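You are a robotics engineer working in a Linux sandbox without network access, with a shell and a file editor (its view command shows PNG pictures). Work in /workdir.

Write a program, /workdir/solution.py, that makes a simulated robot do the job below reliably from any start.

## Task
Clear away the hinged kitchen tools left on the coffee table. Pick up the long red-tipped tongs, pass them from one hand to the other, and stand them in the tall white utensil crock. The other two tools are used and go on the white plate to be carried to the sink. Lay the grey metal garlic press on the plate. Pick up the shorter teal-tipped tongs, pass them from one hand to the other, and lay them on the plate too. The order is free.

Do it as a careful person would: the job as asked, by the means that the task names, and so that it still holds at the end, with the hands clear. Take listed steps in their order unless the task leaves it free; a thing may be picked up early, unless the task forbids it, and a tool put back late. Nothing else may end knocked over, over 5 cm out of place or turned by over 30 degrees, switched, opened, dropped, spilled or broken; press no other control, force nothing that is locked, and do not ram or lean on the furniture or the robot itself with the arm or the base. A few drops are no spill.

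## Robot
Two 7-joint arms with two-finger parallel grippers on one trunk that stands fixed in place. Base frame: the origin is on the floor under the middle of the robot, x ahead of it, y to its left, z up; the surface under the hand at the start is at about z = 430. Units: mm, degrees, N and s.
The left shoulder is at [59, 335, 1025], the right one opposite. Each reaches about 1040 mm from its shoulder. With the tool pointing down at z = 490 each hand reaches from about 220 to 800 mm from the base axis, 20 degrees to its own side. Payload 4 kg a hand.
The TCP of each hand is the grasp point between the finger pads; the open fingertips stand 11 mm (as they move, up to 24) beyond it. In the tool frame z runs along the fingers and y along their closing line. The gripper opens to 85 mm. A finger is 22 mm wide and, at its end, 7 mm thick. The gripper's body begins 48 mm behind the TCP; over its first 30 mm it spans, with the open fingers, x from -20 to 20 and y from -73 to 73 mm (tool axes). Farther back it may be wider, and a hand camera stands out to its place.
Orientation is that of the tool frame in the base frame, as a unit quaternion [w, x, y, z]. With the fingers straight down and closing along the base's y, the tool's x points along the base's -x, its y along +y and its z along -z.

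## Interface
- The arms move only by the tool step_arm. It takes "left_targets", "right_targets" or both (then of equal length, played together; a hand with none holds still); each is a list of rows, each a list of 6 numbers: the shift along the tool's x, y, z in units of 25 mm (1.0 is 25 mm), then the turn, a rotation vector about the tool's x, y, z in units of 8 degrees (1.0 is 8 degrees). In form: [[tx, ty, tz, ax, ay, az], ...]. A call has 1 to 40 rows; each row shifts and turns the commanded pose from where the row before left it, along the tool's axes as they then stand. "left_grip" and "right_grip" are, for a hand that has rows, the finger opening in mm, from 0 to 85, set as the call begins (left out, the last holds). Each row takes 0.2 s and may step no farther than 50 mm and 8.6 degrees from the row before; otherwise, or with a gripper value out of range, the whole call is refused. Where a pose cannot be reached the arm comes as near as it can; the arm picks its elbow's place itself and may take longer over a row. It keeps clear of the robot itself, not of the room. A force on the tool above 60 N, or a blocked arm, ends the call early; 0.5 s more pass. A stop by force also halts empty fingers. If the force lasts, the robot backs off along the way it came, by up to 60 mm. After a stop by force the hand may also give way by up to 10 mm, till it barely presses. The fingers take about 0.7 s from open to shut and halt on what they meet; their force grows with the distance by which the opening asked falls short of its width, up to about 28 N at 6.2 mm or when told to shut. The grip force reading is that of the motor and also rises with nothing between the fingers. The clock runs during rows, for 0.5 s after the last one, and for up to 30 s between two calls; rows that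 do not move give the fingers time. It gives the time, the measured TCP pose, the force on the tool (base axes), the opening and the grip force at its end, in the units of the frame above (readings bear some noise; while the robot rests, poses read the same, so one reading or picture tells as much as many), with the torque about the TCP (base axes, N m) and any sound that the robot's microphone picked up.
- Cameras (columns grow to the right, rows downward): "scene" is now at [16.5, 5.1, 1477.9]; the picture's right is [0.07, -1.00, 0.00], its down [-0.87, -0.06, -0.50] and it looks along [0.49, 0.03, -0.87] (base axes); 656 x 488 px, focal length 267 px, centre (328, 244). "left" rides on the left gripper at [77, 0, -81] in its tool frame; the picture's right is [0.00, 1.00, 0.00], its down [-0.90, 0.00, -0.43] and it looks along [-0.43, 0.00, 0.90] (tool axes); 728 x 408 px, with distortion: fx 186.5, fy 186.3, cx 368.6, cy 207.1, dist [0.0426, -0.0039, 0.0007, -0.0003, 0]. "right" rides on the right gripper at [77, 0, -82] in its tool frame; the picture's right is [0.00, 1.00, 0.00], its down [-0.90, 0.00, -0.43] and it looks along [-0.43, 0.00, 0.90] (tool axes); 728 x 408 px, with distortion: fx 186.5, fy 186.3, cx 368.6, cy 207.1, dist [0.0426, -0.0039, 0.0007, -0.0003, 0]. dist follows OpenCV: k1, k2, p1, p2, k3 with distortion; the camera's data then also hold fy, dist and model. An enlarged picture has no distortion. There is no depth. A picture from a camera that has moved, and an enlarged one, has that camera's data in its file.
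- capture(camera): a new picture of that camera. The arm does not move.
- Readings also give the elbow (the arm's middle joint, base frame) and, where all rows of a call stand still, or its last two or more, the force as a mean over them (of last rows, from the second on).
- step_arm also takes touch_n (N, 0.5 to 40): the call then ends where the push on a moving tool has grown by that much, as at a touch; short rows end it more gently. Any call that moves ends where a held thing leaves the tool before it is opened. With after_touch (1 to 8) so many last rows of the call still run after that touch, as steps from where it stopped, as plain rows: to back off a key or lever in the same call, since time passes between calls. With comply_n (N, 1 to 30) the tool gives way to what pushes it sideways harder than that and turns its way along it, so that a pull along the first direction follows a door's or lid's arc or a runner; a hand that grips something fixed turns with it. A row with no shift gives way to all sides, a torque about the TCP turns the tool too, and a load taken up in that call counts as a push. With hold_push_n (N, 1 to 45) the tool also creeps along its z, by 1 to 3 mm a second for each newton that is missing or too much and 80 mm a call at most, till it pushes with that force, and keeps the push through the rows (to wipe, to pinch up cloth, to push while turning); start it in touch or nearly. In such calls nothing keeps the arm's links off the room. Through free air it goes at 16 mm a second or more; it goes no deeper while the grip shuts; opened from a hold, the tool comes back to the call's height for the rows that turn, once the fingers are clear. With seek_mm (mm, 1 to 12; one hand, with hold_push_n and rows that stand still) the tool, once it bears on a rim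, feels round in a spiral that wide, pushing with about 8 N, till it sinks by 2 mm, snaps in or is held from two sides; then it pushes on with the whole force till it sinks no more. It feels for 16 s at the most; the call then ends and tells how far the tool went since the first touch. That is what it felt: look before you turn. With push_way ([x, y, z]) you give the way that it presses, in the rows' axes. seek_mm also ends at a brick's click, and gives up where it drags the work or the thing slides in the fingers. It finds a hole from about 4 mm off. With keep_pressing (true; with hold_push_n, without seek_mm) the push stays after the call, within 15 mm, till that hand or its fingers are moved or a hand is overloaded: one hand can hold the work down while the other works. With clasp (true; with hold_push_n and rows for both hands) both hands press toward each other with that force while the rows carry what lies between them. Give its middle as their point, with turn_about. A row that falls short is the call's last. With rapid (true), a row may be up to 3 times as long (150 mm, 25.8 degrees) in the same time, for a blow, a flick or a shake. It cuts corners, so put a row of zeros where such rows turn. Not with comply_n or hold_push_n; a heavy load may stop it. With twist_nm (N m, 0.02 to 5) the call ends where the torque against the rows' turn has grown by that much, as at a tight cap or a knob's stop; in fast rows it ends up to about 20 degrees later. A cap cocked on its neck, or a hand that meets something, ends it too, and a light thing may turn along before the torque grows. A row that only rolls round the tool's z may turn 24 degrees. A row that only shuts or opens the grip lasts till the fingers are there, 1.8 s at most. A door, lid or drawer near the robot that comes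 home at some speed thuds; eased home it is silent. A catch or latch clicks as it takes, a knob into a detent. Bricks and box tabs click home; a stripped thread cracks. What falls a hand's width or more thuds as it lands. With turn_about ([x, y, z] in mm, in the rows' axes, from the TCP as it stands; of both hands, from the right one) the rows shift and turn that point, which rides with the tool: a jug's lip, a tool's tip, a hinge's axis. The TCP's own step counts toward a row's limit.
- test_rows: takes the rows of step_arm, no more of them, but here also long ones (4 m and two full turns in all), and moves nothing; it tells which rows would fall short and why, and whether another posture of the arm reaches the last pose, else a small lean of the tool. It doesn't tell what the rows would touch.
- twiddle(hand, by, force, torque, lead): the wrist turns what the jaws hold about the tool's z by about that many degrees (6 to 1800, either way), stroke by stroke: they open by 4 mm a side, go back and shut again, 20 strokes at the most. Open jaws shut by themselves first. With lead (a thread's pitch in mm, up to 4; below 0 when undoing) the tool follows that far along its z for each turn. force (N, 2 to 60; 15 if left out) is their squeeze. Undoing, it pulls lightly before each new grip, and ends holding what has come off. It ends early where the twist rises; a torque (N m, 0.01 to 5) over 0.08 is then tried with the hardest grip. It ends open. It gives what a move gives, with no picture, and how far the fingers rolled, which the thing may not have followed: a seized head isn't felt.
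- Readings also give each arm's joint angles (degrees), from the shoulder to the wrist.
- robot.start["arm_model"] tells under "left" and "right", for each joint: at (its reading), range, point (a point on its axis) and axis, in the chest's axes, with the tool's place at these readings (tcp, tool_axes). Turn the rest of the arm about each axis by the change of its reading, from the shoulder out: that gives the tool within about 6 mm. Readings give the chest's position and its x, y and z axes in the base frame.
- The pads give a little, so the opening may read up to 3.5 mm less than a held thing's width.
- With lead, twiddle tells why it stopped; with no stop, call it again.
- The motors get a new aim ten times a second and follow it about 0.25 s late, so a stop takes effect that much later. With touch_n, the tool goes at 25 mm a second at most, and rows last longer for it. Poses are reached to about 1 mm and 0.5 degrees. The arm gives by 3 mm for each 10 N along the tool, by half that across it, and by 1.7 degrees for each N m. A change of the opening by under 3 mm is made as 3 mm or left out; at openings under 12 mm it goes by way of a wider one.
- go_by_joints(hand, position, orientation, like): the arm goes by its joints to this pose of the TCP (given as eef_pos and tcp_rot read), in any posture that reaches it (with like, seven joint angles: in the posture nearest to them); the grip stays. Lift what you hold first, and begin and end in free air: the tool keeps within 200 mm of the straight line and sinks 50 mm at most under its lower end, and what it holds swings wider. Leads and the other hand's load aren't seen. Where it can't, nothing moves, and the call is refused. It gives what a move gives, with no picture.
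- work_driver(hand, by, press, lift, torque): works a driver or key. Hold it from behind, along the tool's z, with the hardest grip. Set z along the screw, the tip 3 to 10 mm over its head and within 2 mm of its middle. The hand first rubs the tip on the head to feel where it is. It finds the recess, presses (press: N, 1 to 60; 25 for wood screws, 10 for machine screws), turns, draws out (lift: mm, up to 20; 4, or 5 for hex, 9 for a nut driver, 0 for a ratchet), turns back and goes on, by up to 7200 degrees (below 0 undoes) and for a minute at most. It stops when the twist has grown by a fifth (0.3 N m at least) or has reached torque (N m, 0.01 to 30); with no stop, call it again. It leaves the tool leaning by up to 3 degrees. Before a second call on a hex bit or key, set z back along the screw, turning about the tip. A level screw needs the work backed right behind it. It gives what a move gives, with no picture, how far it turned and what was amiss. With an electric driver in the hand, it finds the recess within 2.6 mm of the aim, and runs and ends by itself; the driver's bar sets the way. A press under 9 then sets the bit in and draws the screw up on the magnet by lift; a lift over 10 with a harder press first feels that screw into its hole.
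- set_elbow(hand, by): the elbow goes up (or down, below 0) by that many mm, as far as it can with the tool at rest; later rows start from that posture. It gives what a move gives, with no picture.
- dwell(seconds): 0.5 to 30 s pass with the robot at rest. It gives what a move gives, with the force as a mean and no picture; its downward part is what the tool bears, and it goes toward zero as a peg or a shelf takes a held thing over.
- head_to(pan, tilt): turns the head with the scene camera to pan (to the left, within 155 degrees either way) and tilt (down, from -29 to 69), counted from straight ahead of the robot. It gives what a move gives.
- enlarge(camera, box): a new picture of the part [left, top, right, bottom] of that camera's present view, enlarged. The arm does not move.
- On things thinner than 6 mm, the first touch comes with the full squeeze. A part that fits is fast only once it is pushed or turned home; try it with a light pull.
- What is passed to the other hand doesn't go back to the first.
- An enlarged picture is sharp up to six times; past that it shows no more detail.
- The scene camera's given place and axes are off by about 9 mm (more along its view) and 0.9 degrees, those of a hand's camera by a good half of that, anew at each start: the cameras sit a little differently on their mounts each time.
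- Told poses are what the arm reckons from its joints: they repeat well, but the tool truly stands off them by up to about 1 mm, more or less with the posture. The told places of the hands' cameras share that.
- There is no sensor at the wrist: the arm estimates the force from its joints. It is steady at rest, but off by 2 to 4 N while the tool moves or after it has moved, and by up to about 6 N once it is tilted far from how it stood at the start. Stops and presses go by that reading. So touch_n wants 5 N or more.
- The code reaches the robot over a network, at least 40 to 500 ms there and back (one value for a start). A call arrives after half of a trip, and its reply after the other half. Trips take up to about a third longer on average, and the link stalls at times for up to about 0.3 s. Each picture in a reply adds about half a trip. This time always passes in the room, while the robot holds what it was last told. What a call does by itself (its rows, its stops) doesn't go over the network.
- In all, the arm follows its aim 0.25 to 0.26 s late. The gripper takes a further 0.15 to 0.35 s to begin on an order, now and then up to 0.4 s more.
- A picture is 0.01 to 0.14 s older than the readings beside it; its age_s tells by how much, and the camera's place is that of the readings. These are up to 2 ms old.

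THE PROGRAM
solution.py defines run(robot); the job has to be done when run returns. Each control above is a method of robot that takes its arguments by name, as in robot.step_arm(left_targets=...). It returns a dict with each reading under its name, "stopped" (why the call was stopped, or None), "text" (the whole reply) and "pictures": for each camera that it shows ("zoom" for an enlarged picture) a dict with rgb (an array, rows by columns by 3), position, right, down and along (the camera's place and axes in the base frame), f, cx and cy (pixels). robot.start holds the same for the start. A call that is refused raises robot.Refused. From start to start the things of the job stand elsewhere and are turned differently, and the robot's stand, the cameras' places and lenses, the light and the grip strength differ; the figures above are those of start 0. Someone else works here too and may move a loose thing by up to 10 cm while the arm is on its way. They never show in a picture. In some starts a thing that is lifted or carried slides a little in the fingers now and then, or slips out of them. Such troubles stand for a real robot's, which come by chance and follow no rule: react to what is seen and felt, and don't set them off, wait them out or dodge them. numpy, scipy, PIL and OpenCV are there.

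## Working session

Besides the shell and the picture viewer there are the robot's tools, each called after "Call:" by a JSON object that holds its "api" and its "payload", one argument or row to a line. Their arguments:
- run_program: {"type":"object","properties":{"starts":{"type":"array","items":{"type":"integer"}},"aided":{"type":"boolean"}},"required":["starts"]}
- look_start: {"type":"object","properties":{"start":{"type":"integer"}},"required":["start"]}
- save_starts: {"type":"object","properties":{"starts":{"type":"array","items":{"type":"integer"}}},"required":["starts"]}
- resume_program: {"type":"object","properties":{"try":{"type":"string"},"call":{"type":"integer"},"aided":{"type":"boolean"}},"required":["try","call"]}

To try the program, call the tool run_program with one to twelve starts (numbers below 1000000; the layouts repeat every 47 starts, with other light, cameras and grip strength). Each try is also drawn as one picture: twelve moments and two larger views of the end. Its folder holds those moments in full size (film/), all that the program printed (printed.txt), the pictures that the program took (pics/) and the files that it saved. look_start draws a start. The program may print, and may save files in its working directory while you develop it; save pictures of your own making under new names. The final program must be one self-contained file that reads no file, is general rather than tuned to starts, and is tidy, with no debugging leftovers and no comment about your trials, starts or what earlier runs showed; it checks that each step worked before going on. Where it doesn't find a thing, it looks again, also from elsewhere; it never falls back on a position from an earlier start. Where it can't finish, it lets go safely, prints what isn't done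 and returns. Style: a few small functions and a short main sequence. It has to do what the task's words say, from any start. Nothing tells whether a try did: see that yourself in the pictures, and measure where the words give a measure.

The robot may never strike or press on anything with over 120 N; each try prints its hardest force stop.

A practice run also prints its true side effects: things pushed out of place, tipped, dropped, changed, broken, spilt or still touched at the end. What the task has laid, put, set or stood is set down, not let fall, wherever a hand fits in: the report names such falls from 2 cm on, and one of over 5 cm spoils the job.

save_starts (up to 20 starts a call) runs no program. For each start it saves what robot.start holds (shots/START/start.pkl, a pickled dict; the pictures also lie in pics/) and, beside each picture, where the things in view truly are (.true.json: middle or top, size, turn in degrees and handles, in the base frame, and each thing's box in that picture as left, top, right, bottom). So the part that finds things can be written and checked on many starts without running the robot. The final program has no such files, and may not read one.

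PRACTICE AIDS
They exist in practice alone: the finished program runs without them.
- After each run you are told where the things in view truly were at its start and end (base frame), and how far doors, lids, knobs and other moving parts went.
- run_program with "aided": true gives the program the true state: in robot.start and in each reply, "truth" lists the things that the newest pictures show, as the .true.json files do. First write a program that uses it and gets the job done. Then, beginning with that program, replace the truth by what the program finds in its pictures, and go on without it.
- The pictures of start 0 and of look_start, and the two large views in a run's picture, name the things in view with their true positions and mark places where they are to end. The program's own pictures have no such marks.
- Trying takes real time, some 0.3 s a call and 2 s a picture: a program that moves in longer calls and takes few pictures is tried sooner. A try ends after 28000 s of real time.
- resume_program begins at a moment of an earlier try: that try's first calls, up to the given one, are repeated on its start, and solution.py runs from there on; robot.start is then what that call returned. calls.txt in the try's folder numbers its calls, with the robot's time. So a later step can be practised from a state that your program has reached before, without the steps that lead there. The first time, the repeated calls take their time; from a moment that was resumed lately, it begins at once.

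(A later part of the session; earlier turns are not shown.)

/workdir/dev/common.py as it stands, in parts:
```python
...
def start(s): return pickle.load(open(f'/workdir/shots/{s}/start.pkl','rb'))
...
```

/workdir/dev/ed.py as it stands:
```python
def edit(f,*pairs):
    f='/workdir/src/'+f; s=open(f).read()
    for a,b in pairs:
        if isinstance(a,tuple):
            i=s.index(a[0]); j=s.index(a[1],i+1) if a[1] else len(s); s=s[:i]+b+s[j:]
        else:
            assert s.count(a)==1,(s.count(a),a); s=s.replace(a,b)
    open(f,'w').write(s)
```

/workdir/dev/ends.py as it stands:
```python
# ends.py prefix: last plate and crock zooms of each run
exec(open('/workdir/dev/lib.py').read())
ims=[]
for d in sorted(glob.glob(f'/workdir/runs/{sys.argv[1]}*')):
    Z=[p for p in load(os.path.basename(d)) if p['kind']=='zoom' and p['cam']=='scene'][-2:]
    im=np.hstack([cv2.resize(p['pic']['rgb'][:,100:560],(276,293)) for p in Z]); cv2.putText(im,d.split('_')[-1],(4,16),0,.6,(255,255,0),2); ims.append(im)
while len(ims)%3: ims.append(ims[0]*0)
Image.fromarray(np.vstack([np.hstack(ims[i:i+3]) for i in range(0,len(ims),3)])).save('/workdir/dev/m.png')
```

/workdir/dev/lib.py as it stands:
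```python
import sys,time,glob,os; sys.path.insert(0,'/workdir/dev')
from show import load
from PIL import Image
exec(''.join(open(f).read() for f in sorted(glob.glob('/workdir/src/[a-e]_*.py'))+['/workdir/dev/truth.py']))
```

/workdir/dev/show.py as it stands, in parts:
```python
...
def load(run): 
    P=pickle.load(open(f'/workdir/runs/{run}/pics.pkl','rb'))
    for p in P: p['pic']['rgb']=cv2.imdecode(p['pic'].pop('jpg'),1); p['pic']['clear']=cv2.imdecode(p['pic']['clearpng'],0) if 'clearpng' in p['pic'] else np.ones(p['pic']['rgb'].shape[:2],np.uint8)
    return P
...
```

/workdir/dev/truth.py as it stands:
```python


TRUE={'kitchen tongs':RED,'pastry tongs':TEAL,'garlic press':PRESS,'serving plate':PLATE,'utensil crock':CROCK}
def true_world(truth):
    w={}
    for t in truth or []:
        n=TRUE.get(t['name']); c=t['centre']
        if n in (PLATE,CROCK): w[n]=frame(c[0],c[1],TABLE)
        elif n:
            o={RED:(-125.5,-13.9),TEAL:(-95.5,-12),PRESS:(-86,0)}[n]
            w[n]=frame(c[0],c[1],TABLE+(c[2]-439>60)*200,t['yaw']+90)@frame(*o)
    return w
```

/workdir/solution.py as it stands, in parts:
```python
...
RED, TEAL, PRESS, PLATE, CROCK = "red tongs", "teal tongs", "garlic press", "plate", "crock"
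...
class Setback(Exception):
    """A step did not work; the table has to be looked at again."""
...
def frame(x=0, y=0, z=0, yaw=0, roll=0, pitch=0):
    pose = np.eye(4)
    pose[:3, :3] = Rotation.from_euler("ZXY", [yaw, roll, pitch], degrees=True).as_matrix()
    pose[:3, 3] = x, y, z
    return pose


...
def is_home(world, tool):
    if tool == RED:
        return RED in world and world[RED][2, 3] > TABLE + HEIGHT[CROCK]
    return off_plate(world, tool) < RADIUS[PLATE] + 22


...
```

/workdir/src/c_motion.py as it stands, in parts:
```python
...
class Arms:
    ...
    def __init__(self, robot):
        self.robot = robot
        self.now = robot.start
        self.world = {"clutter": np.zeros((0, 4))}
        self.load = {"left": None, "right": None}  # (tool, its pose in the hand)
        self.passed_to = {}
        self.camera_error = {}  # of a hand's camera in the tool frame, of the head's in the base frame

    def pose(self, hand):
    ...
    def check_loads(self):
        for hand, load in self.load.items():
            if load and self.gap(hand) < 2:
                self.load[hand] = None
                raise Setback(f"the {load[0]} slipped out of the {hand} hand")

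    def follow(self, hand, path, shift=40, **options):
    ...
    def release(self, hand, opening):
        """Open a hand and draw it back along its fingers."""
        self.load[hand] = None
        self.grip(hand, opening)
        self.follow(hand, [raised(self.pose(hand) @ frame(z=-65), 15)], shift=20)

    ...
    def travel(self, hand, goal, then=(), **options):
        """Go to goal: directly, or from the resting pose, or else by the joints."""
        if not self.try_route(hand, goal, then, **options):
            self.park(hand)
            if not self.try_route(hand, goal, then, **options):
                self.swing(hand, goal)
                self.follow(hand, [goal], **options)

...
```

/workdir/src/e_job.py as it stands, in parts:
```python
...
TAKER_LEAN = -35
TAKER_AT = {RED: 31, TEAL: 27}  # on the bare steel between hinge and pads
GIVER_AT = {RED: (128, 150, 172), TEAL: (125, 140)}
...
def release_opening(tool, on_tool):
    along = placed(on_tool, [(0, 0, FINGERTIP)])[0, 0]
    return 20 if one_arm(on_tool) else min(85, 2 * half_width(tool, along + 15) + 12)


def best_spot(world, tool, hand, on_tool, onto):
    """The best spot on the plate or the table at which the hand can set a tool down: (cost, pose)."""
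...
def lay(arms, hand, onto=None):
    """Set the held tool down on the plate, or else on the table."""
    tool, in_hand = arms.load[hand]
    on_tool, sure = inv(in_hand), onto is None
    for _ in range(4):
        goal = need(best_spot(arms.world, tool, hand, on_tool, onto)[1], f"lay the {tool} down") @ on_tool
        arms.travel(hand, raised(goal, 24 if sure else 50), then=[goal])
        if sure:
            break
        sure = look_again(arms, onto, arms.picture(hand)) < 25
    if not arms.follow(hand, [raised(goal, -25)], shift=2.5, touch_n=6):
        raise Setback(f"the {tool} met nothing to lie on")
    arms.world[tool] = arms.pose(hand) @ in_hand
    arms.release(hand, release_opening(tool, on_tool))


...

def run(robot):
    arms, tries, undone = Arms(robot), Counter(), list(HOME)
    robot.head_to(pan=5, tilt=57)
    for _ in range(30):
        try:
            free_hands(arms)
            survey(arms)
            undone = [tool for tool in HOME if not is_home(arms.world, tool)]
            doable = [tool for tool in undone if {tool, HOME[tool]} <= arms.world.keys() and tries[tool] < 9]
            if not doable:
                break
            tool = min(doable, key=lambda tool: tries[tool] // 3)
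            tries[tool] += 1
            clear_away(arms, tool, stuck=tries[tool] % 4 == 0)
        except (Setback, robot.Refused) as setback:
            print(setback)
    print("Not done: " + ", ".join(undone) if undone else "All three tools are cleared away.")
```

```bash
cd /workdir && python3 - <<'E'
import sys; sys.path.insert(0,'dev')
from ed import edit
edit('c_motion.py',
('''        self.passed_to = {}
''','''        self.passed_to = {}
        self.fallen = set()
'''),
('''                self.load[hand] = None
                raise Setback(f"the {load[0]} slipped''','''                self.load[hand] = None
                self.fallen.add(load[0])
                raise Setback(f"the {load[0]} slipped'''))
edit('e_job.py',
('TEAL: 27}','TEAL: 28}'),
('''    arms.release(hand, release_opening(tool, on_tool))
''','''    arms.fallen.discard(tool)
    arms.release(hand, release_opening(tool, on_tool))
'''),
('''def run(robot):''','''def is_done(arms, tool):
    """A tool that fell onto the plate has yet to be laid down properly."""
    return is_home(arms.world, tool) and (tool == RED or tool not in arms.fallen)


def run(robot):'''),
('if not is_home(arms.world, tool)]','if not is_done(arms, tool)]'))
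E
cat > dev/drop.py <<'E'


_lay=lay; DROPPED=set()
def lay(arms,hand,onto=None):
    tool,in_hand=arms.load[hand]
    if onto and tool not in DROPPED:
        DROPPED.add(tool)
        rng=np.random.default_rng(int(abs(arms.robot.start['left_eef_pos'][0]*10))+len(DROPPED))
        on_tool=inv(in_hand); goal=best_spot(arms.world,tool,hand,on_tool,onto)[1]@on_tool
        d=np.array([590,50])-arms.world[PLATE][:2,3]; d=d/norm(d)*rng.choice([0,40,80,115,150])
        goal=frame(*d,45)@goal@frame(yaw=rng.uniform(-25,25))
        print('# DROP',tool,norm(d).round())
        arms.travel(hand,goal); arms.release(hand,60); arms.fallen.add(tool)
        raise Setback('test drop')
    return _lay(arms,hand,onto)
E
cat src/[a-e]_*.py dev/truth.py dev/hooks.py dev/drop.py dev/wrap.py > solution.py
```

```text
(no output)
```

Call:
{"api": "run_program", "payload": {
  "starts": [2,3,6,7,13,19,22,27],
  "aided": true
}}

```text
start 2: the program ran to its end; ended at 320 s after 196 calls; force stops 0; side effects: pastry tongs tipped; picture: runs/018_start2/film.png
truly, at the start (base frame, mm): kitchen tongs middle [632.0, 237.0, 439.0], turned -151.0 degrees; utensil crock middle [859.0, 90.0, 515.0], turned 118.0 degrees; garlic press middle [518.0, 60.0, 442.0], turned 94.0 degrees; serving plate middle [693.0, -191.0, 442.0], turned 17.0 degrees; pastry tongs middle [489.0, 248.0, 439.0], turned 177.0 degrees
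truly, at the end (base frame, mm): kitchen tongs middle [846.0, 64.0, 557.0], turned 125.0 degrees; utensil crock middle [859.0, 90.0, 515.0], turned 118.0 degrees; garlic press middle [701.0, -185.0, 451.0], turned 111.0 degrees; serving plate middle [702.0, -203.0, 442.0], turned 17.0 degrees; pastry tongs middle [719.0, -267.0, 462.0], turned 101.0 degrees; book Country Kitchens middle [607.0, 510.0, 442.0], turned 84.0 degrees; succulent middle [817.0, 500.0, 482.0], turned 0.0 degrees
truly, parts that move: pastry tongs arm turns from 0 (shut) to 14 (open) degrees: -0 at the start, -0 to 13.5 on the way, -0 at the end; kitchen tongs arm turns from 0 (shut) to 14 (open) degrees: -0 at the start, -0 to 13.5 on the way, -0 at the end; garlic press lever turns from 0 (shut) to 150 (open) degrees: -0 at the start, -0 to -0 on the way, -0 at the end
test drop
the grip on the garlic press failed
test drop
All three tools are cleared away.

start 3: the program ran to its end; ended at 344 s after 175 calls; force stops 0; side effects: pastry tongs tipped; picture: runs/018_start3/film.png
truly, at the start (base frame, mm): kitchen tongs middle [619.0, 281.0, 439.0], turned 174.0 degrees; utensil crock middle [859.0, 209.0, 515.0], turned -172.0 degrees; garlic press middle [611.0, 62.0, 442.0], turned 90.0 degrees; serving plate middle [713.0, -258.0, 442.0], turned -88.0 degrees; pastry tongs middle [479.0, 278.0, 439.0], turned -25.0 degrees
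truly, at the end (base frame, mm): kitchen tongs middle [846.0, 182.0, 557.0], turned 126.0 degrees; utensil crock middle [859.0, 209.0, 515.0], turned -172.0 degrees; garlic press middle [710.0, -288.0, 455.0], turned -100.0 degrees; serving plate middle [713.0, -258.0, 442.0], turned -88.0 degrees; pastry tongs middle [705.0, -224.0, 460.0], turned 96.0 degrees; book Country Kitchens middle [590.0, 562.0, 442.0], turned 84.0 degrees; succulent middle [800.0, 552.0, 482.0], turned 0.0 degrees
truly, parts that move: pastry tongs arm turns from 0 (shut) to 14 (open) degrees: -0 at the start, -0 to 13.5 on the way, -0 at the end; kitchen tongs arm turns from 0 (shut) to 14 (open) degrees: -0 at the start, -0 to 13.5 on the way, -0 at the end; garlic press lever turns from 0 (shut) to 150 (open) degrees: -0 at the start, -0 to -0 on the way, -0 at the end
test drop
test drop
All three tools are cleared away.

start 6: the program ran to its end; ended at 330 s after 197 calls; force stops 0; side effects: pastry tongs tipped; picture: runs/018_start6/film.png
truly, at the start (base frame, mm): kitchen tongs middle [718.0, 175.0, 439.0], turned 0.0 degrees; utensil crock middle [847.0, 84.0, 515.0], turned -49.0 degrees; garlic press middle [486.0, 103.0, 442.0], turned 136.0 degrees; serving plate middle [869.0, -282.0, 442.0], turned 177.0 degrees; pastry tongs middle [616.0, 233.0, 439.0], turned 178.0 degrees
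truly, at the end (base frame, mm): kitchen tongs middle [831.0, 59.0, 557.0], turned 120.0 degrees; utensil crock middle [847.0, 84.0, 515.0], turned -49.0 degrees; garlic press middle [874.0, -304.0, 452.0], turned 94.0 degrees; serving plate middle [870.0, -283.0, 442.0], turned 177.0 degrees; pastry tongs middle [864.0, -250.0, 460.0], turned 93.0 degrees; book Country Kitchens middle [653.0, 460.0, 442.0], turned 84.0 degrees
truly, parts that move: pastry tongs arm turns from 0 (shut) to 14 (open) degrees: -0 at the start, -0 to 13.5 on the way, -0 at the end; garlic press lever turns from 0 (shut) to 150 (open) degrees: -0 at the start, -0 to -0 on the way, -0 at the end; kitchen tongs arm turns from 0 (shut) to 14 (open) degrees: -0 at the start, -0 to 13.5 on the way, -0 at the end
test drop
test drop
All three tools are cleared away.

start 7: the program ran to its end; ended at 365 s after 230 calls; force stops 0; side effects: none; picture: runs/018_start7/film.png
truly, at the start (base frame, mm): kitchen tongs middle [705.0, 168.0, 439.0], turned 0.0 degrees; utensil crock middle [878.0, 30.0, 515.0], turned 34.0 degrees; garlic press middle [556.0, -202.0, 442.0], turned 52.0 degrees; serving plate middle [791.0, -234.0, 442.0], turned -98.0 degrees; pastry tongs middle [630.0, 224.0, 439.0], turned -5.0 degrees; garlic press lever middle [570.0, -213.0, 457.0], turned to -0.0 degrees (shut 0.0, open 150.0)
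truly, at the end (base frame, mm): kitchen tongs middle [858.0, 7.0, 557.0], turned 111.0 degrees; utensil crock middle [878.0, 30.0, 515.0], turned 34.0 degrees; garlic press middle [794.0, -213.0, 452.0], turned -83.0 degrees; serving plate middle [797.0, -233.0, 442.0], turned -93.0 degrees; pastry tongs middle [803.0, -250.0, 459.0], turned -87.0 degrees; book Country Kitchens middle [640.0, 453.0, 442.0], turned 84.0 degrees
truly, parts that move: garlic press lever turns from 0 (shut) to 150 (open) degrees: -0 at the start, -0 to -0 on the way, -0 at the end; kitchen tongs arm turns from 0 (shut) to 14 (open) degrees: -0 at the start, -0 to 13.5 on the way, -0 at the end; pastry tongs arm turns from 0 (shut) to 14 (open) degrees: -0 at the start, -0 to 13.5 on the way, -0 at the end
test drop
test drop
the grip on the teal tongs failed
the teal tongs is not where it was
All three tools are cleared away.

start 13: the program ran to its end; ended at 379 s after 196 calls; force stops 0; side effects: none; picture: runs/018_start13/film.png
truly, at the start (base frame, mm): kitchen tongs middle [565.0, 292.0, 439.0], turned 81.0 degrees; utensil crock middle [770.0, 143.0, 515.0], turned 109.0 degrees; garlic press middle [611.0, 2.0, 442.0], turned 90.0 degrees; serving plate middle [702.0, -218.0, 442.0], turned -128.0 degrees; pastry tongs middle [504.0, 138.0, 439.0], turned 85.0 degrees; garlic press lever middle [629.0, 2.0, 457.0], turned to -0.0 degrees (shut 0.0, open 150.0)
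truly, at the end (base frame, mm): kitchen tongs middle [756.0, 116.0, 557.0], turned 124.0 degrees; utensil crock middle [770.0, 143.0, 515.0], turned 109.0 degrees; garlic press middle [692.0, -243.0, 451.0], turned 89.0 degrees; serving plate middle [688.0, -226.0, 442.0], turned -139.0 degrees; pastry tongs middle [678.0, -163.0, 462.0], turned -81.0 degrees; book Country Kitchens middle [590.0, 502.0, 442.0], turned 84.0 degrees; succulent middle [800.0, 492.0, 482.0], turned 0.0 degrees
truly, parts that move: garlic press lever turns from 0 (shut) to 150 (open) degrees: -0 at the start, -0 to -0 on the way, -0 at the end; kitchen tongs arm turns from 0 (shut) to 14 (open) degrees: -0 at the start, -0 to 13.5 on the way, -0 at the end; pastry tongs arm turns from 0 (shut) to 14 (open) degrees: -0 at the start, -0 to 13.5 on the way, -0 at the end
test drop
test drop
the right arm fell short
All three tools are cleared away.

start 19: the program ran to its end; ended at 398 s after 264 calls; force stops 0; side effects: none; picture: runs/018_start19/film.png
truly, at the start (base frame, mm): kitchen tongs middle [664.0, 214.0, 439.0], turned -173.0 degrees; utensil crock middle [817.0, 109.0, 515.0], turned 1.0 degrees; garlic press middle [685.0, -30.0, 442.0], turned 78.0 degrees; serving plate middle [621.0, -219.0, 442.0], turned 7.0 degrees; pastry tongs middle [523.0, 124.0, 439.0], turned -18.0 degrees; garlic press lever middle [703.0, -34.0, 457.0], turned to -0.0 degrees (shut 0.0, open 150.0)
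truly, at the end (base frame, mm): kitchen tongs middle [804.0, 79.0, 559.0], turned 123.0 degrees; utensil crock middle [817.0, 109.0, 515.0], turned 1.0 degrees; garlic press middle [615.0, -177.0, 457.0], turned 105.0 degrees; serving plate middle [621.0, -219.0, 442.0], turned 7.0 degrees; pastry tongs middle [616.0, -231.0, 459.0], turned -92.0 degrees; book Country Kitchens middle [590.0, 468.0, 442.0], turned 84.0 degrees; pastry tongs arm middle [617.0, -259.0, 460.0], turned to -0.0 degrees (shut 0.0, open 14.0); succulent middle [800.0, 458.0, 482.0], turned 0.0 degrees; garlic press lever middle [600.0, -195.0, 456.0], turned to -0.0 degrees (shut 0.0, open 150.0)
truly, parts that move: garlic press lever turns from 0 (shut) to 150 (open) degrees: -0 at the start, -0 to 0.1 on the way, -0 at the end; pastry tongs arm turns from 0 (shut) to 14 (open) degrees: -0 at the start, -0 to 13.5 on the way, -0 at the end; kitchen tongs arm turns from 0 (shut) to 14 (open) degrees: -0 at the start, -0 to 13.5 on the way, -0 at the end
test drop
test drop
no way to grip the teal tongs
the teal tongs is not where it was
the grip on the teal tongs failed
the teal tongs is not where it was
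the teal tongs is not where it was
the teal tongs is not where it was
the grip on the teal tongs failed
no way to grip the teal tongs
Not done: teal tongs

start 22: the program ran to its end; ended at 400 s after 199 calls; force stops 0; side effects: none; picture: runs/018_start22/film.png
truly, at the start (base frame, mm): kitchen tongs middle [594.0, 311.0, 439.0], turned -174.0 degrees; utensil crock middle [763.0, 191.0, 515.0], turned -155.0 degrees; garlic press middle [561.0, 60.0, 442.0], turned 90.0 degrees; serving plate middle [657.0, -179.0, 442.0], turned 18.0 degrees; pastry tongs middle [490.0, 286.0, 439.0], turned -8.0 degrees
truly, at the end (base frame, mm): kitchen tongs middle [751.0, 164.0, 557.0], turned 126.0 degrees; utensil crock middle [763.0, 191.0, 515.0], turned -155.0 degrees; garlic press middle [666.0, -173.0, 451.0], turned 12.0 degrees; serving plate middle [657.0, -179.0, 442.0], turned 18.0 degrees; pastry tongs middle [663.0, -206.0, 459.0], turned -77.0 degrees; book Country Kitchens middle [540.0, 560.0, 442.0], turned 84.0 degrees; succulent middle [750.0, 550.0, 482.0], turned 0.0 degrees; pastry tongs arm middle [672.0, -233.0, 461.0], turned to -0.0 degrees (shut 0.0, open 14.0)
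truly, parts that move: kitchen tongs arm turns from 0 (shut) to 14 (open) degrees: -0 at the start, -0 to 13.5 on the way, -0 at the end; pastry tongs arm turns from 0 (shut) to 14 (open) degrees: -0 at the start, -0 to 13.5 on the way, -0 at the end; garlic press lever turns from 0 (shut) to 150 (open) degrees: -0 at the start, -0 to -0 on the way, -0 at the end
test drop
test drop
All three tools are cleared away.

start 27: the program ran to its end; ended at 273 s after 180 calls; force stops 0; side effects: pastry tongs tipped; picture: runs/018_start27/film.png
truly, at the start (base frame, mm): kitchen tongs middle [636.0, 265.0, 439.0], turned 172.0 degrees; utensil crock middle [940.0, 32.0, 515.0], turned 7.0 degrees; garlic press middle [638.0, 12.0, 442.0], turned -18.0 degrees; serving plate middle [694.0, -236.0, 442.0], turned 9.0 degrees; pastry tongs middle [509.0, 242.0, 439.0], turned 6.0 degrees
truly, at the end (base frame, mm): kitchen tongs middle [921.0, 7.0, 557.0], turned 112.0 degrees; utensil crock middle [940.0, 32.0, 515.0], turned 7.0 degrees; garlic press middle [688.0, -204.0, 454.0], turned -94.0 degrees; serving plate middle [673.0, -226.0, 442.0], turned -4.0 degrees; pastry tongs middle [660.0, -220.0, 476.0], turned -74.0 degrees; book Country Kitchens middle [599.0, 510.0, 442.0], turned 84.0 degrees; pastry tongs arm middle [668.0, -239.0, 456.0], turned to -0.0 degrees (shut 0.0, open 14.0); succulent middle [809.0, 500.0, 482.0], turned 0.0 degrees
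truly, parts that move: pastry tongs arm turns from 0 (shut) to 14 (open) degrees: -0 at the start, -0 to 13.5 on the way, -0 at the end; kitchen tongs arm turns from 0 (shut) to 14 (open) degrees: -0 at the start, -0 to 13.5 on the way, -0 at the end; garlic press lever turns from 0 (shut) to 150 (open) degrees: -0 at the start, -0 to -0 on the way, -0 at the end
test drop
test drop
All three tools are cleared away.
```

```bash
cd /workdir && python3 dev/ends.py 018; for s in 2 3 27; do echo == $s; grep -E ">>>|MOVED|pick<|STOP" runs/018_start$s/log.txt | sed -E 's/ q\[[^]]*\]//; s/\| stopped in row[^M]*//; s/STOP stopped in row ([0-9]+)[^M]*/STOP\1 /; s/\| tall.*//' | grep -v "test_ro\|capture" | cut -c1-250 | sed -n '/DROP gar/,/kit l/p'; done
```

```text
== 2
>>> # DROP garlic press 80.0
 33 step_ar grip<release<lay<clear_away                  t58 r n1 [659,-95,513,24,-0,-0] F[-0,1,-1] g60.0/0 MOVED[garlic press [658, -95, 498]->[657, -95, 466] y114 t0] r4
>>> test drop
>>> # STOCK scene 0.88 0.82 0.59 0.83 0.59 0.24 0.13 | red -2,1,1 tea -1,4,3 gar 15,3,0 pla -1,1 cro 1,0 
>>> # AGAIN gar 0.77 moved 15 err -0,3,0
>>> # AGAIN gar 0.64 moved 2 err 1,1,0
 47 step_ar follow<pick<clear_away                       t78 r n3 [660,-93,493,24,0,0] F[-0,1,2] g40.1/0 r3
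 48 step_ar follow<pick<clear_away                       t81 r n10 [660,-92,466,24,-0,-0] F[-0,1,3] g40.5/2 STOP10 
 49 step_ar grip<pick<clear_away                         t83 r n1 [660,-92,467,24,-2,-0] F[-3,3,4] g37.6/35 IN[gar r 79,3,-13 a-179 o-0] r5
 50 step_ar grip<release<pick<clear_away                 t84 r n1 [660,-94,467,24,-2,-0] F[-0,-2,1] g40.5/0 r4
 51 step_ar follow<release<pick<clear_away               t86 r n4 [660,-94,545,24,-0,-0] F[-0,-0,-0] g40.5/0 r3
>>> the grip on the garlic press failed
>>> # STOCK scene 0.87 0.81 0.56 0.80 0.59 0.23 0.12 | red -16,-1,1 tea -13,4,0 gar 0,3,-3 pla -16,0 cro -13,0 
>>> # AGAIN gar 0.78 moved 8 err -1,0,1
>>> # AGAIN gar 0.63 moved 2 err 1,1,1
 64 step_ar follow<pick<clear_away                       t104 r n3 [662,-95,493,25,0,-0] F[0,1,1] g40.5/0 r3
 65 step_ar follow<pick<clear_away                       t107 r n10 [663,-95,467,25,0,-0] F[0,1,2] g40.5/0 STOP10 
 66 step_ar grip<pick<clear_away                         t108 r n1 [663,-90,472,25,-2,-0] F[-3,2,7] g23.9/39 IN[gar r 79,-1,-8 a-180 o-0] r3
 67 step_ar follow<pick<clear_away                       t110 r n3 [661,-100,497,25,2,0] F[-0,0,-2] g15.6/39 IN[gar r 80,-0,-5 a-179 o-0] r4
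>>> # AGAIN pla 0.54 moved 29 err 5,0
>>> # AGAIN pla 0.55 moved 0.0 err 5,0
 76 step_ar follow<lay<lay<clear_away                    t119 r n20 [701,-181,464,22,-0,0] F[0,1,-1] g15.6/40 STOP14 
 77 step_ar grip<release<lay<lay                         t120 r n1 [701,-181,465,21,-0,0] F[-2,1,1] g27.9/0 MOVED[garlic press [698, -182, 456]->[699, -183, 452] y111 t4] r2
>>> # STOCK scene 0.87 0.82 0.80 0.89 0.60 0.74 0.18 | red -18,-1,1 tea -17,2,3 gar -29,-3,0 pla -18,-1 cro -15,-2 
>>> # AGAIN tea 0.82 moved 20 err -1,2,1
>>> # AGAIN tea 0.78 moved 6 err 1,2,-1
 91 step_ar follow<pick<clear_away                       t138 l n3 [477,222,493,-94,0,0] F[0,-2,0] g72.4/0 r2
 92 step_ar follow<pick<clear_away                       t140 l n10 [476,222,457,-94,-0,-0] F[0,-2,0] g72.4/0 r4
 93 step_ar grip<pick<clear_away                         t143 l n1 [476,221,458,-94,0,-0] F[-0,-2,0] g13.1/36 | heard: click, thud r6
 94 step_ar follow<pick<clear_away                       t144 l n3 [476,222,502,-94,0,-0] F[-0,-2,-0] g13.1/37 IN[pas l -124,-0,19 a0 o14] r3
>>> # LOAD 0.69 slid 4 hinge [-129.    0.   16.] a-0
>>> # DROP teal tongs 40.0
114 step_ar grip<release<lay<clear_away                  t184 r n1 [615,-227,518,7,10,-34] F[0,-0,1] g60.0/0 MOVED[pastry tongs [701, -212, 499]->[689, -268, 463] y84 t173] r3
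>>> test drop
>>> # STOCK scene 0.87 0.55 0.65 0.87 0.60 0.59 0.56 | red -2,-1,1 tea 13,-0,177 gar -5,-7,-180 pla -2,-1 cro 1,-2 
>>> # AGAIN tea 0.54 moved 4 err 9,2,177
>>> # AGAIN tea 0.57 moved 2 err 7,2,177
130 step_ar follow<pick<clear_away                       t206 r n3 [686,-252,513,-9,-0,0] F[1,2,0] g57.2/0 r2
131 step_ar follow<pick<clear_away                       t208 r n9 [688,-253,477,-9,-0,-0] F[-1,-0,1] g57.2/0 r4
132 step_ar grip<pick<clear_away                         t210 r n1 [687,-252,478,-9,-0,-0] F[1,-0,2] g18.8/37 | heard: click, thud IN[pas r -93,0,17 a0 o14] IN[gar r 76,-107,16 a-177 o-0] r5
133 step_ar follow<pick<clear_away                       t212 r n3 [687,-252,520,-9,-0,-0] F[-0,1,-0] g18.8/37 IN[pas r -92,-0,16 a0 o14] IN[gar r 76,-108,58 a-177 o-0] r3
>>> # AGAIN pla 0.56 moved 6 err 4,-1
139 step_ar follow<lay<lay<clear_away                    t219 r n20 [711,-258,478,11,0,-0] F[-1,1,-0] g18.8/36 STOP12 
140 step_ar grip<release<lay<lay                         t221 r n1 [711,-258,478,11,0,-0] F[-1,0,-0] g53.6/0 MOVED[pastry tongs [716, -257, 462]->[719, -267, 462] y101 t176] r3
>>> # STOCK scene 0.87 0.64 0.73 0.86 0.60 0.69 0.60 | red -2,-1,1 tea 12,2,178 gar -13,-7,177 pla -2,-1 cro 1,-2 
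>>> # AGAIN red 0.78 moved 7 err -1,2,-1
>>> # AGAIN red 0.75 moved 2 err -0,0,-1
154 step_ar follow<pick<clear_away                       t239 l n3 [621,228,493,-62,-0,0] F[-0,-1,1] g73.2/0 r3
155 step_ar follow<pick<clear_away                       t241 l n10 [621,229,458,-62,-0,0] F[-1,-1,0] g73.2/0 r5
156 step_ar grip<pick<clear_away                         t243 l n1 [621,229,458,-62,0,0] F[-1,-1,3] g19.2/34 | heard: click, thud r5
157 step_ar follow<pick<clear_away                       t245 l n3 [621,229,502,-62,-0,-0] F[-1,-1,-1] g19.2/35 IN[kit l -129,-0,19 a0 o14] r4
== 3
>>> # DROP garlic press 150.0
 32 step_ar grip<release<lay<clear_away                  t66 r n1 [657,-135,516,10,-1,-15] F[-0,0,-0] g60.0/0 MOVED[garlic press [661, -135, 498]->[658, -118, 444] y6 t90] r3
>>> test drop
>>> # STOCK scene 0.88 0.80 0.91 0.88 0.63 0.04 0.08 | red -1,4,0 tea 0,-1,1 gar 0,12,90 pla 3,4 cro -1,3 
>>> # AGAIN gar 0.87 moved 6 err 4,10,88
>>> # AGAIN gar 0.82 moved 2 err 6,11,88
 46 step_ar follow<pick<clear_away                       t90 r n3 [660,-108,495,4,-0,-15] F[-2,-0,0] g39.9/0 r4
 47 step_ar follow<pick<clear_away                       t93 r n9 [661,-107,460,4,0,-15] F[-1,-1,1] g39.9/0 r5
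 48 step_ar grip<pick<clear_away                         t95 r n1 [660,-107,460,4,-0,-15] F[-0,-1,1] g20.1/25 r4
 49 step_ar follow<pick<clear_away                       t96 r n3 [659,-108,505,4,0,-15] F[-0,-1,-2] g20.1/25 IN[gar r 74,-5,30 a-169 o-0] r4
>>> # AGAIN pla 0.53 moved 6 err 1,0
 55 step_ar follow<lay<lay<clear_away                    t106 r n20 [712,-279,470,6,-0,-15] F[-0,-1,2] g20.1/25 STOP12 
>>> # STOCK scene 0.88 0.80 0.88 0.88 0.64 0.83 0.16 | red 3,2,0 tea 4,-3,1 gar 2,16,-167 pla 7,4 cro 3,1 
>>> # AGAIN tea 0.76 moved 12 err -3,-0,-1
>>> # AGAIN tea 0.71 moved 2 err -4,-2,-1
 70 step_ar follow<pick<clear_away                       t128 l n3 [498,298,493,64,-0,-0] F[1,0,0] g72.6/0 r3
 71 step_ar follow<pick<clear_away                       t131 l n9 [498,297,456,64,0,0] F[2,0,0] g72.6/0 r4
 72 step_ar grip<pick<clear_away                         t134 l n1 [499,297,457,64,0,-0] F[0,-0,2] g13.3/25 | heard: click, thud r5
 73 step_ar follow<pick<clear_away                       t135 l n3 [498,298,502,64,0,0] F[-0,2,-1] g13.3/24 IN[pas l -123,1,18 a-0 o14] r4
>>> # LOAD 0.73 slid 3 hinge [-127.   -0.   16.] a0
>>> # DROP teal tongs 80.0
 93 step_ar grip<release<lay<clear_away                  t177 r n1 [598,-134,518,-4,1,-35] F[-0,0,0] g60.4/0 MOVED[pastry tongs [681, -139, 501]->[670, -98, 439] y96 t179] r4
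>>> test drop
>>> # STOCK scene 0.86 0.66 0.87 0.87 0.63 0.83 0.16 | red -5,6,0 tea 12,7,-180 gar -4,20,-167 pla 1,6 cro -5,5 
>>> # AGAIN tea 0.76 moved 6 err 11,0,-180
>>> # AGAIN tea 0.76 moved 0.0 err 11,0,-180
109 step_ar follow<pick<clear_away                       t207 r n3 [663,-88,496,6,-0,-15] F[-1,0,1] g65.4/0 r3
110 step_ar follow<pick<clear_away                       t210 r n10 [663,-88,458,6,-0,-15] F[-1,-0,0] g65.4/0 r5
111 step_ar grip<pick<clear_away                         t212 r n1 [663,-87,458,6,0,-15] F[-1,-1,-0] g18.6/22 | heard: click, thud r6
112 step_ar follow<pick<clear_away                       t214 r n4 [662,-87,504,6,-0,-15] F[0,-0,-2] g18.6/22 IN[pas r -93,-0,-5 a15 o14] r4
>>> # AGAIN pla 0.52 moved 2 err 2,-0
118 step_ar follow<lay<lay<clear_away                    t224 r n20 [699,-214,480,6,-0,-15] F[-1,-0,1] g18.6/22 STOP13 
119 step_ar grip<release<lay<lay                         t225 r n1 [698,-213,479,6,-0,-15] F[-0,0,0] g54.0/0 MOVED[pastry tongs [705, -212, 461]->[705, -224, 460] y96 t176] r3
>>> # STOCK scene 0.87 0.62 0.84 0.86 0.62 0.74 0.58 | red -5,-0,0 tea 11,-3,-177 gar -6,14,-167 pla -1,0 cro -7,-1 
>>> # AGAIN red 0.78 moved 3 err -3,1,0
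>>> # AGAIN red 0.76 moved 0.0 err -3,1,0
133 step_ar follow<pick<clear_away                       t248 l n3 [602,282,493,-96,-0,-0] F[-2,1,0] g73.3/0 r4
134 step_ar follow<pick<clear_away                       t250 l n9 [603,281,457,-96,-0,0] F[-0,2,-0] g73.3/0 r5
135 step_ar grip<pick<clear_away                         t253 l n1 [603,282,457,-96,-0,0] F[2,1,-0] g19.4/23 | heard: click, thud r6
136 step_ar follow<pick<clear_away                       t255 l n3 [601,281,502,-96,0,-0] F[2,0,-2] g19.4/23 IN[kit l -128,-1,19 a-0 o14] r4
== 27
>>> # DROP garlic press 0.0
 33 step_ar grip<release<lay<clear_away                  t55 r n1 [680,-213,513,18,-2,-15] F[-1,0,0] g60.8/0 MOVED[garlic press [688, -210, 497]->[688, -213, 453] y-73 t5] r3
>>> test drop
>>> # STOCK scene 0.84 0.87 0.79 0.91 0.60 0.87 0.22 | red -6,3,-1 tea -6,-2,0 gar -12,3,1 pla -2,2 cro -2,4 
>>> # AGAIN gar 0.74 moved 16 err 4,-0,1
>>> # AGAIN gar 0.70 moved 14 err -10,-5,-1
>>> # AGAIN gar 0.61 moved 0.0 err -10,-5,-1
 50 step_ar follow<pick<clear_away                       t74 r n3 [676,-218,502,16,-0,0] F[0,-0,-0] g39.6/0 r3
 51 step_ar follow<pick<clear_away                       t76 r n9 [676,-218,468,16,-0,-0] F[-0,1,-0] g39.6/0 r4
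 52 step_ar grip<pick<clear_away                         t77 r n1 [676,-218,468,16,-0,-0] F[-0,1,-0] g15.8/22 IN[gar r -71,-0,8 a-5 o-0] r3
 53 step_ar follow<pick<clear_away                       t78 r n3 [677,-218,512,16,0,0] F[0,1,-3] g15.8/22 IN[gar r -70,-1,8 a-5 o-0] r3
>>> # AGAIN pla 0.49 moved 6 err 4,0
 59 step_ar follow<lay<lay<clear_away                    t84 r n20 [692,-214,469,8,0,-0] F[0,-0,-2] g15.8/22 STOP12 
>>> # STOCK scene 0.83 0.87 0.78 0.90 0.60 0.79 0.24 | red -6,3,-1 tea -6,-2,0 gar -23,4,0 pla -2,2 cro -2,4 
>>> # AGAIN tea 0.72 moved 6 err -0,-2,0
>>> # AGAIN tea 0.72 moved 2 err -0,-4,0
 74 step_ar follow<pick<clear_away                       t102 l n3 [517,268,493,96,-0,0] F[1,-1,3] g72.4/0 r2
 75 step_ar follow<pick<clear_away                       t104 l n9 [519,269,457,96,-0,-0] F[-2,-0,4] g72.4/0 r4
 76 step_ar grip<pick<clear_away                         t107 l n1 [518,270,457,96,-0,-0] F[1,0,2] g13.3/20 | heard: click, thud r6
 77 step_ar follow<pick<clear_away                       t108 l n3 [517,269,502,96,-0,-0] F[-2,1,-1] g13.3/20 IN[pas l -123,-0,18 a0 o14] r3
>>> # LOAD 0.73 slid 4 hinge [-125.    0.   14.] a-0
>>> # DROP teal tongs 150.0
 97 step_ar grip<release<lay<clear_away                  t142 r n1 [563,-136,518,1,5,-35] F[-2,0,0] g60.8/0 MOVED[pastry tongs [649, -131, 499]->[639, -100, 441] y-84 t44] r4
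>>> test drop
>>> # STOCK scene 0.84 0.61 0.77 0.81 0.60 0.82 0.24 | red 0,3,-1 tea 21,9,3 gar -16,4,-3 pla 4,4 cro 4,6 
>>> # AGAIN tea 0.52 moved 22 err 2,0,5
>>> # AGAIN tea 0.57 moved 6 err 2,2,3
111 step_ar follow<pick<clear_away                       t160 r n3 [641,-109,493,9,-0,-0] F[-0,0,1] g65.2/0 r2
112 step_ar follow<pick<clear_away                       t163 r n10 [641,-110,467,9,-0,0] F[-1,2,2] g65.5/0 STOP10 
113 step_ar grip<pick<clear_away                         t165 r n1 [645,-114,470,9,-0,-0] F[1,-4,7] g15.5/22 IN[pas r -102,-5,27 a-12 o-0] IN[gar r -51,75,9 a-7 o-0] r4
114 step_ar follow<pick<clear_away                       t166 r n3 [638,-106,498,9,0,0] F[1,1,-1] g15.5/22 IN[pas r -102,-4,27 a-12 o-0] IN[gar r -46,87,37 a-6 o-0] r3
>>> # AGAIN pla 0.51 moved 16 err 4,1
120 step_ar follow<lay<lay<clear_away                    t174 r n20 [678,-263,488,10,0,0] F[1,-0,-0] g6.8/21 STOP9 
121 step_ar grip<release<lay<lay                         t176 r n1 [678,-263,486,10,0,0] F[1,-1,-1] g54.4/0 MOVED[pastry tongs [664, -235, 477]->[660, -220, 476] y-74 t43] r5
>>> # STOCK scene 0.84 0.37 0.62 0.87 0.59 0.61 0.37 | red -18,-5,-1 tea -2,40,-7 gar 0,-32,-164 pla -15,-6 cro -14,-4 
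>>> # AGAIN red 0.78 moved 20 err 1,0,-1
133 step_ar follow<try_route<travel<approach             t191 l n5 [623,264,502,-99,-0,-0] F[-1,-0,3] g85.3/0 MOVED[kitchen tongs [636, 265, 439]->[561, 259, 439] y175 t1] r3
>>> # AGAIN red 0.58 moved 93 err -1,3,-1
>>> # AGAIN red 0.74 moved 7 err -3,1,1
138 step_ar follow<pick<clear_away                       t194 l n3 [537,258,493,-93,-0,0] F[1,-1,4] g73.1/0 r3
139 step_ar follow<pick<clear_away                       t197 l n9 [538,257,456,-93,-0,-0] F[1,2,3] g73.1/0 r5
140 step_ar grip<pick<clear_away                         t199 l n1 [538,257,457,-93,0,-0] F[0,-1,4] g19.1/20 | heard: click, thud r5
141 step_ar follow<pick<clear_away                       t200 l n4 [537,258,502,-93,-0,0] F[-1,0,-0] g19.1/20 IN[kit l -130,-0,17 a0 o14] r3
```

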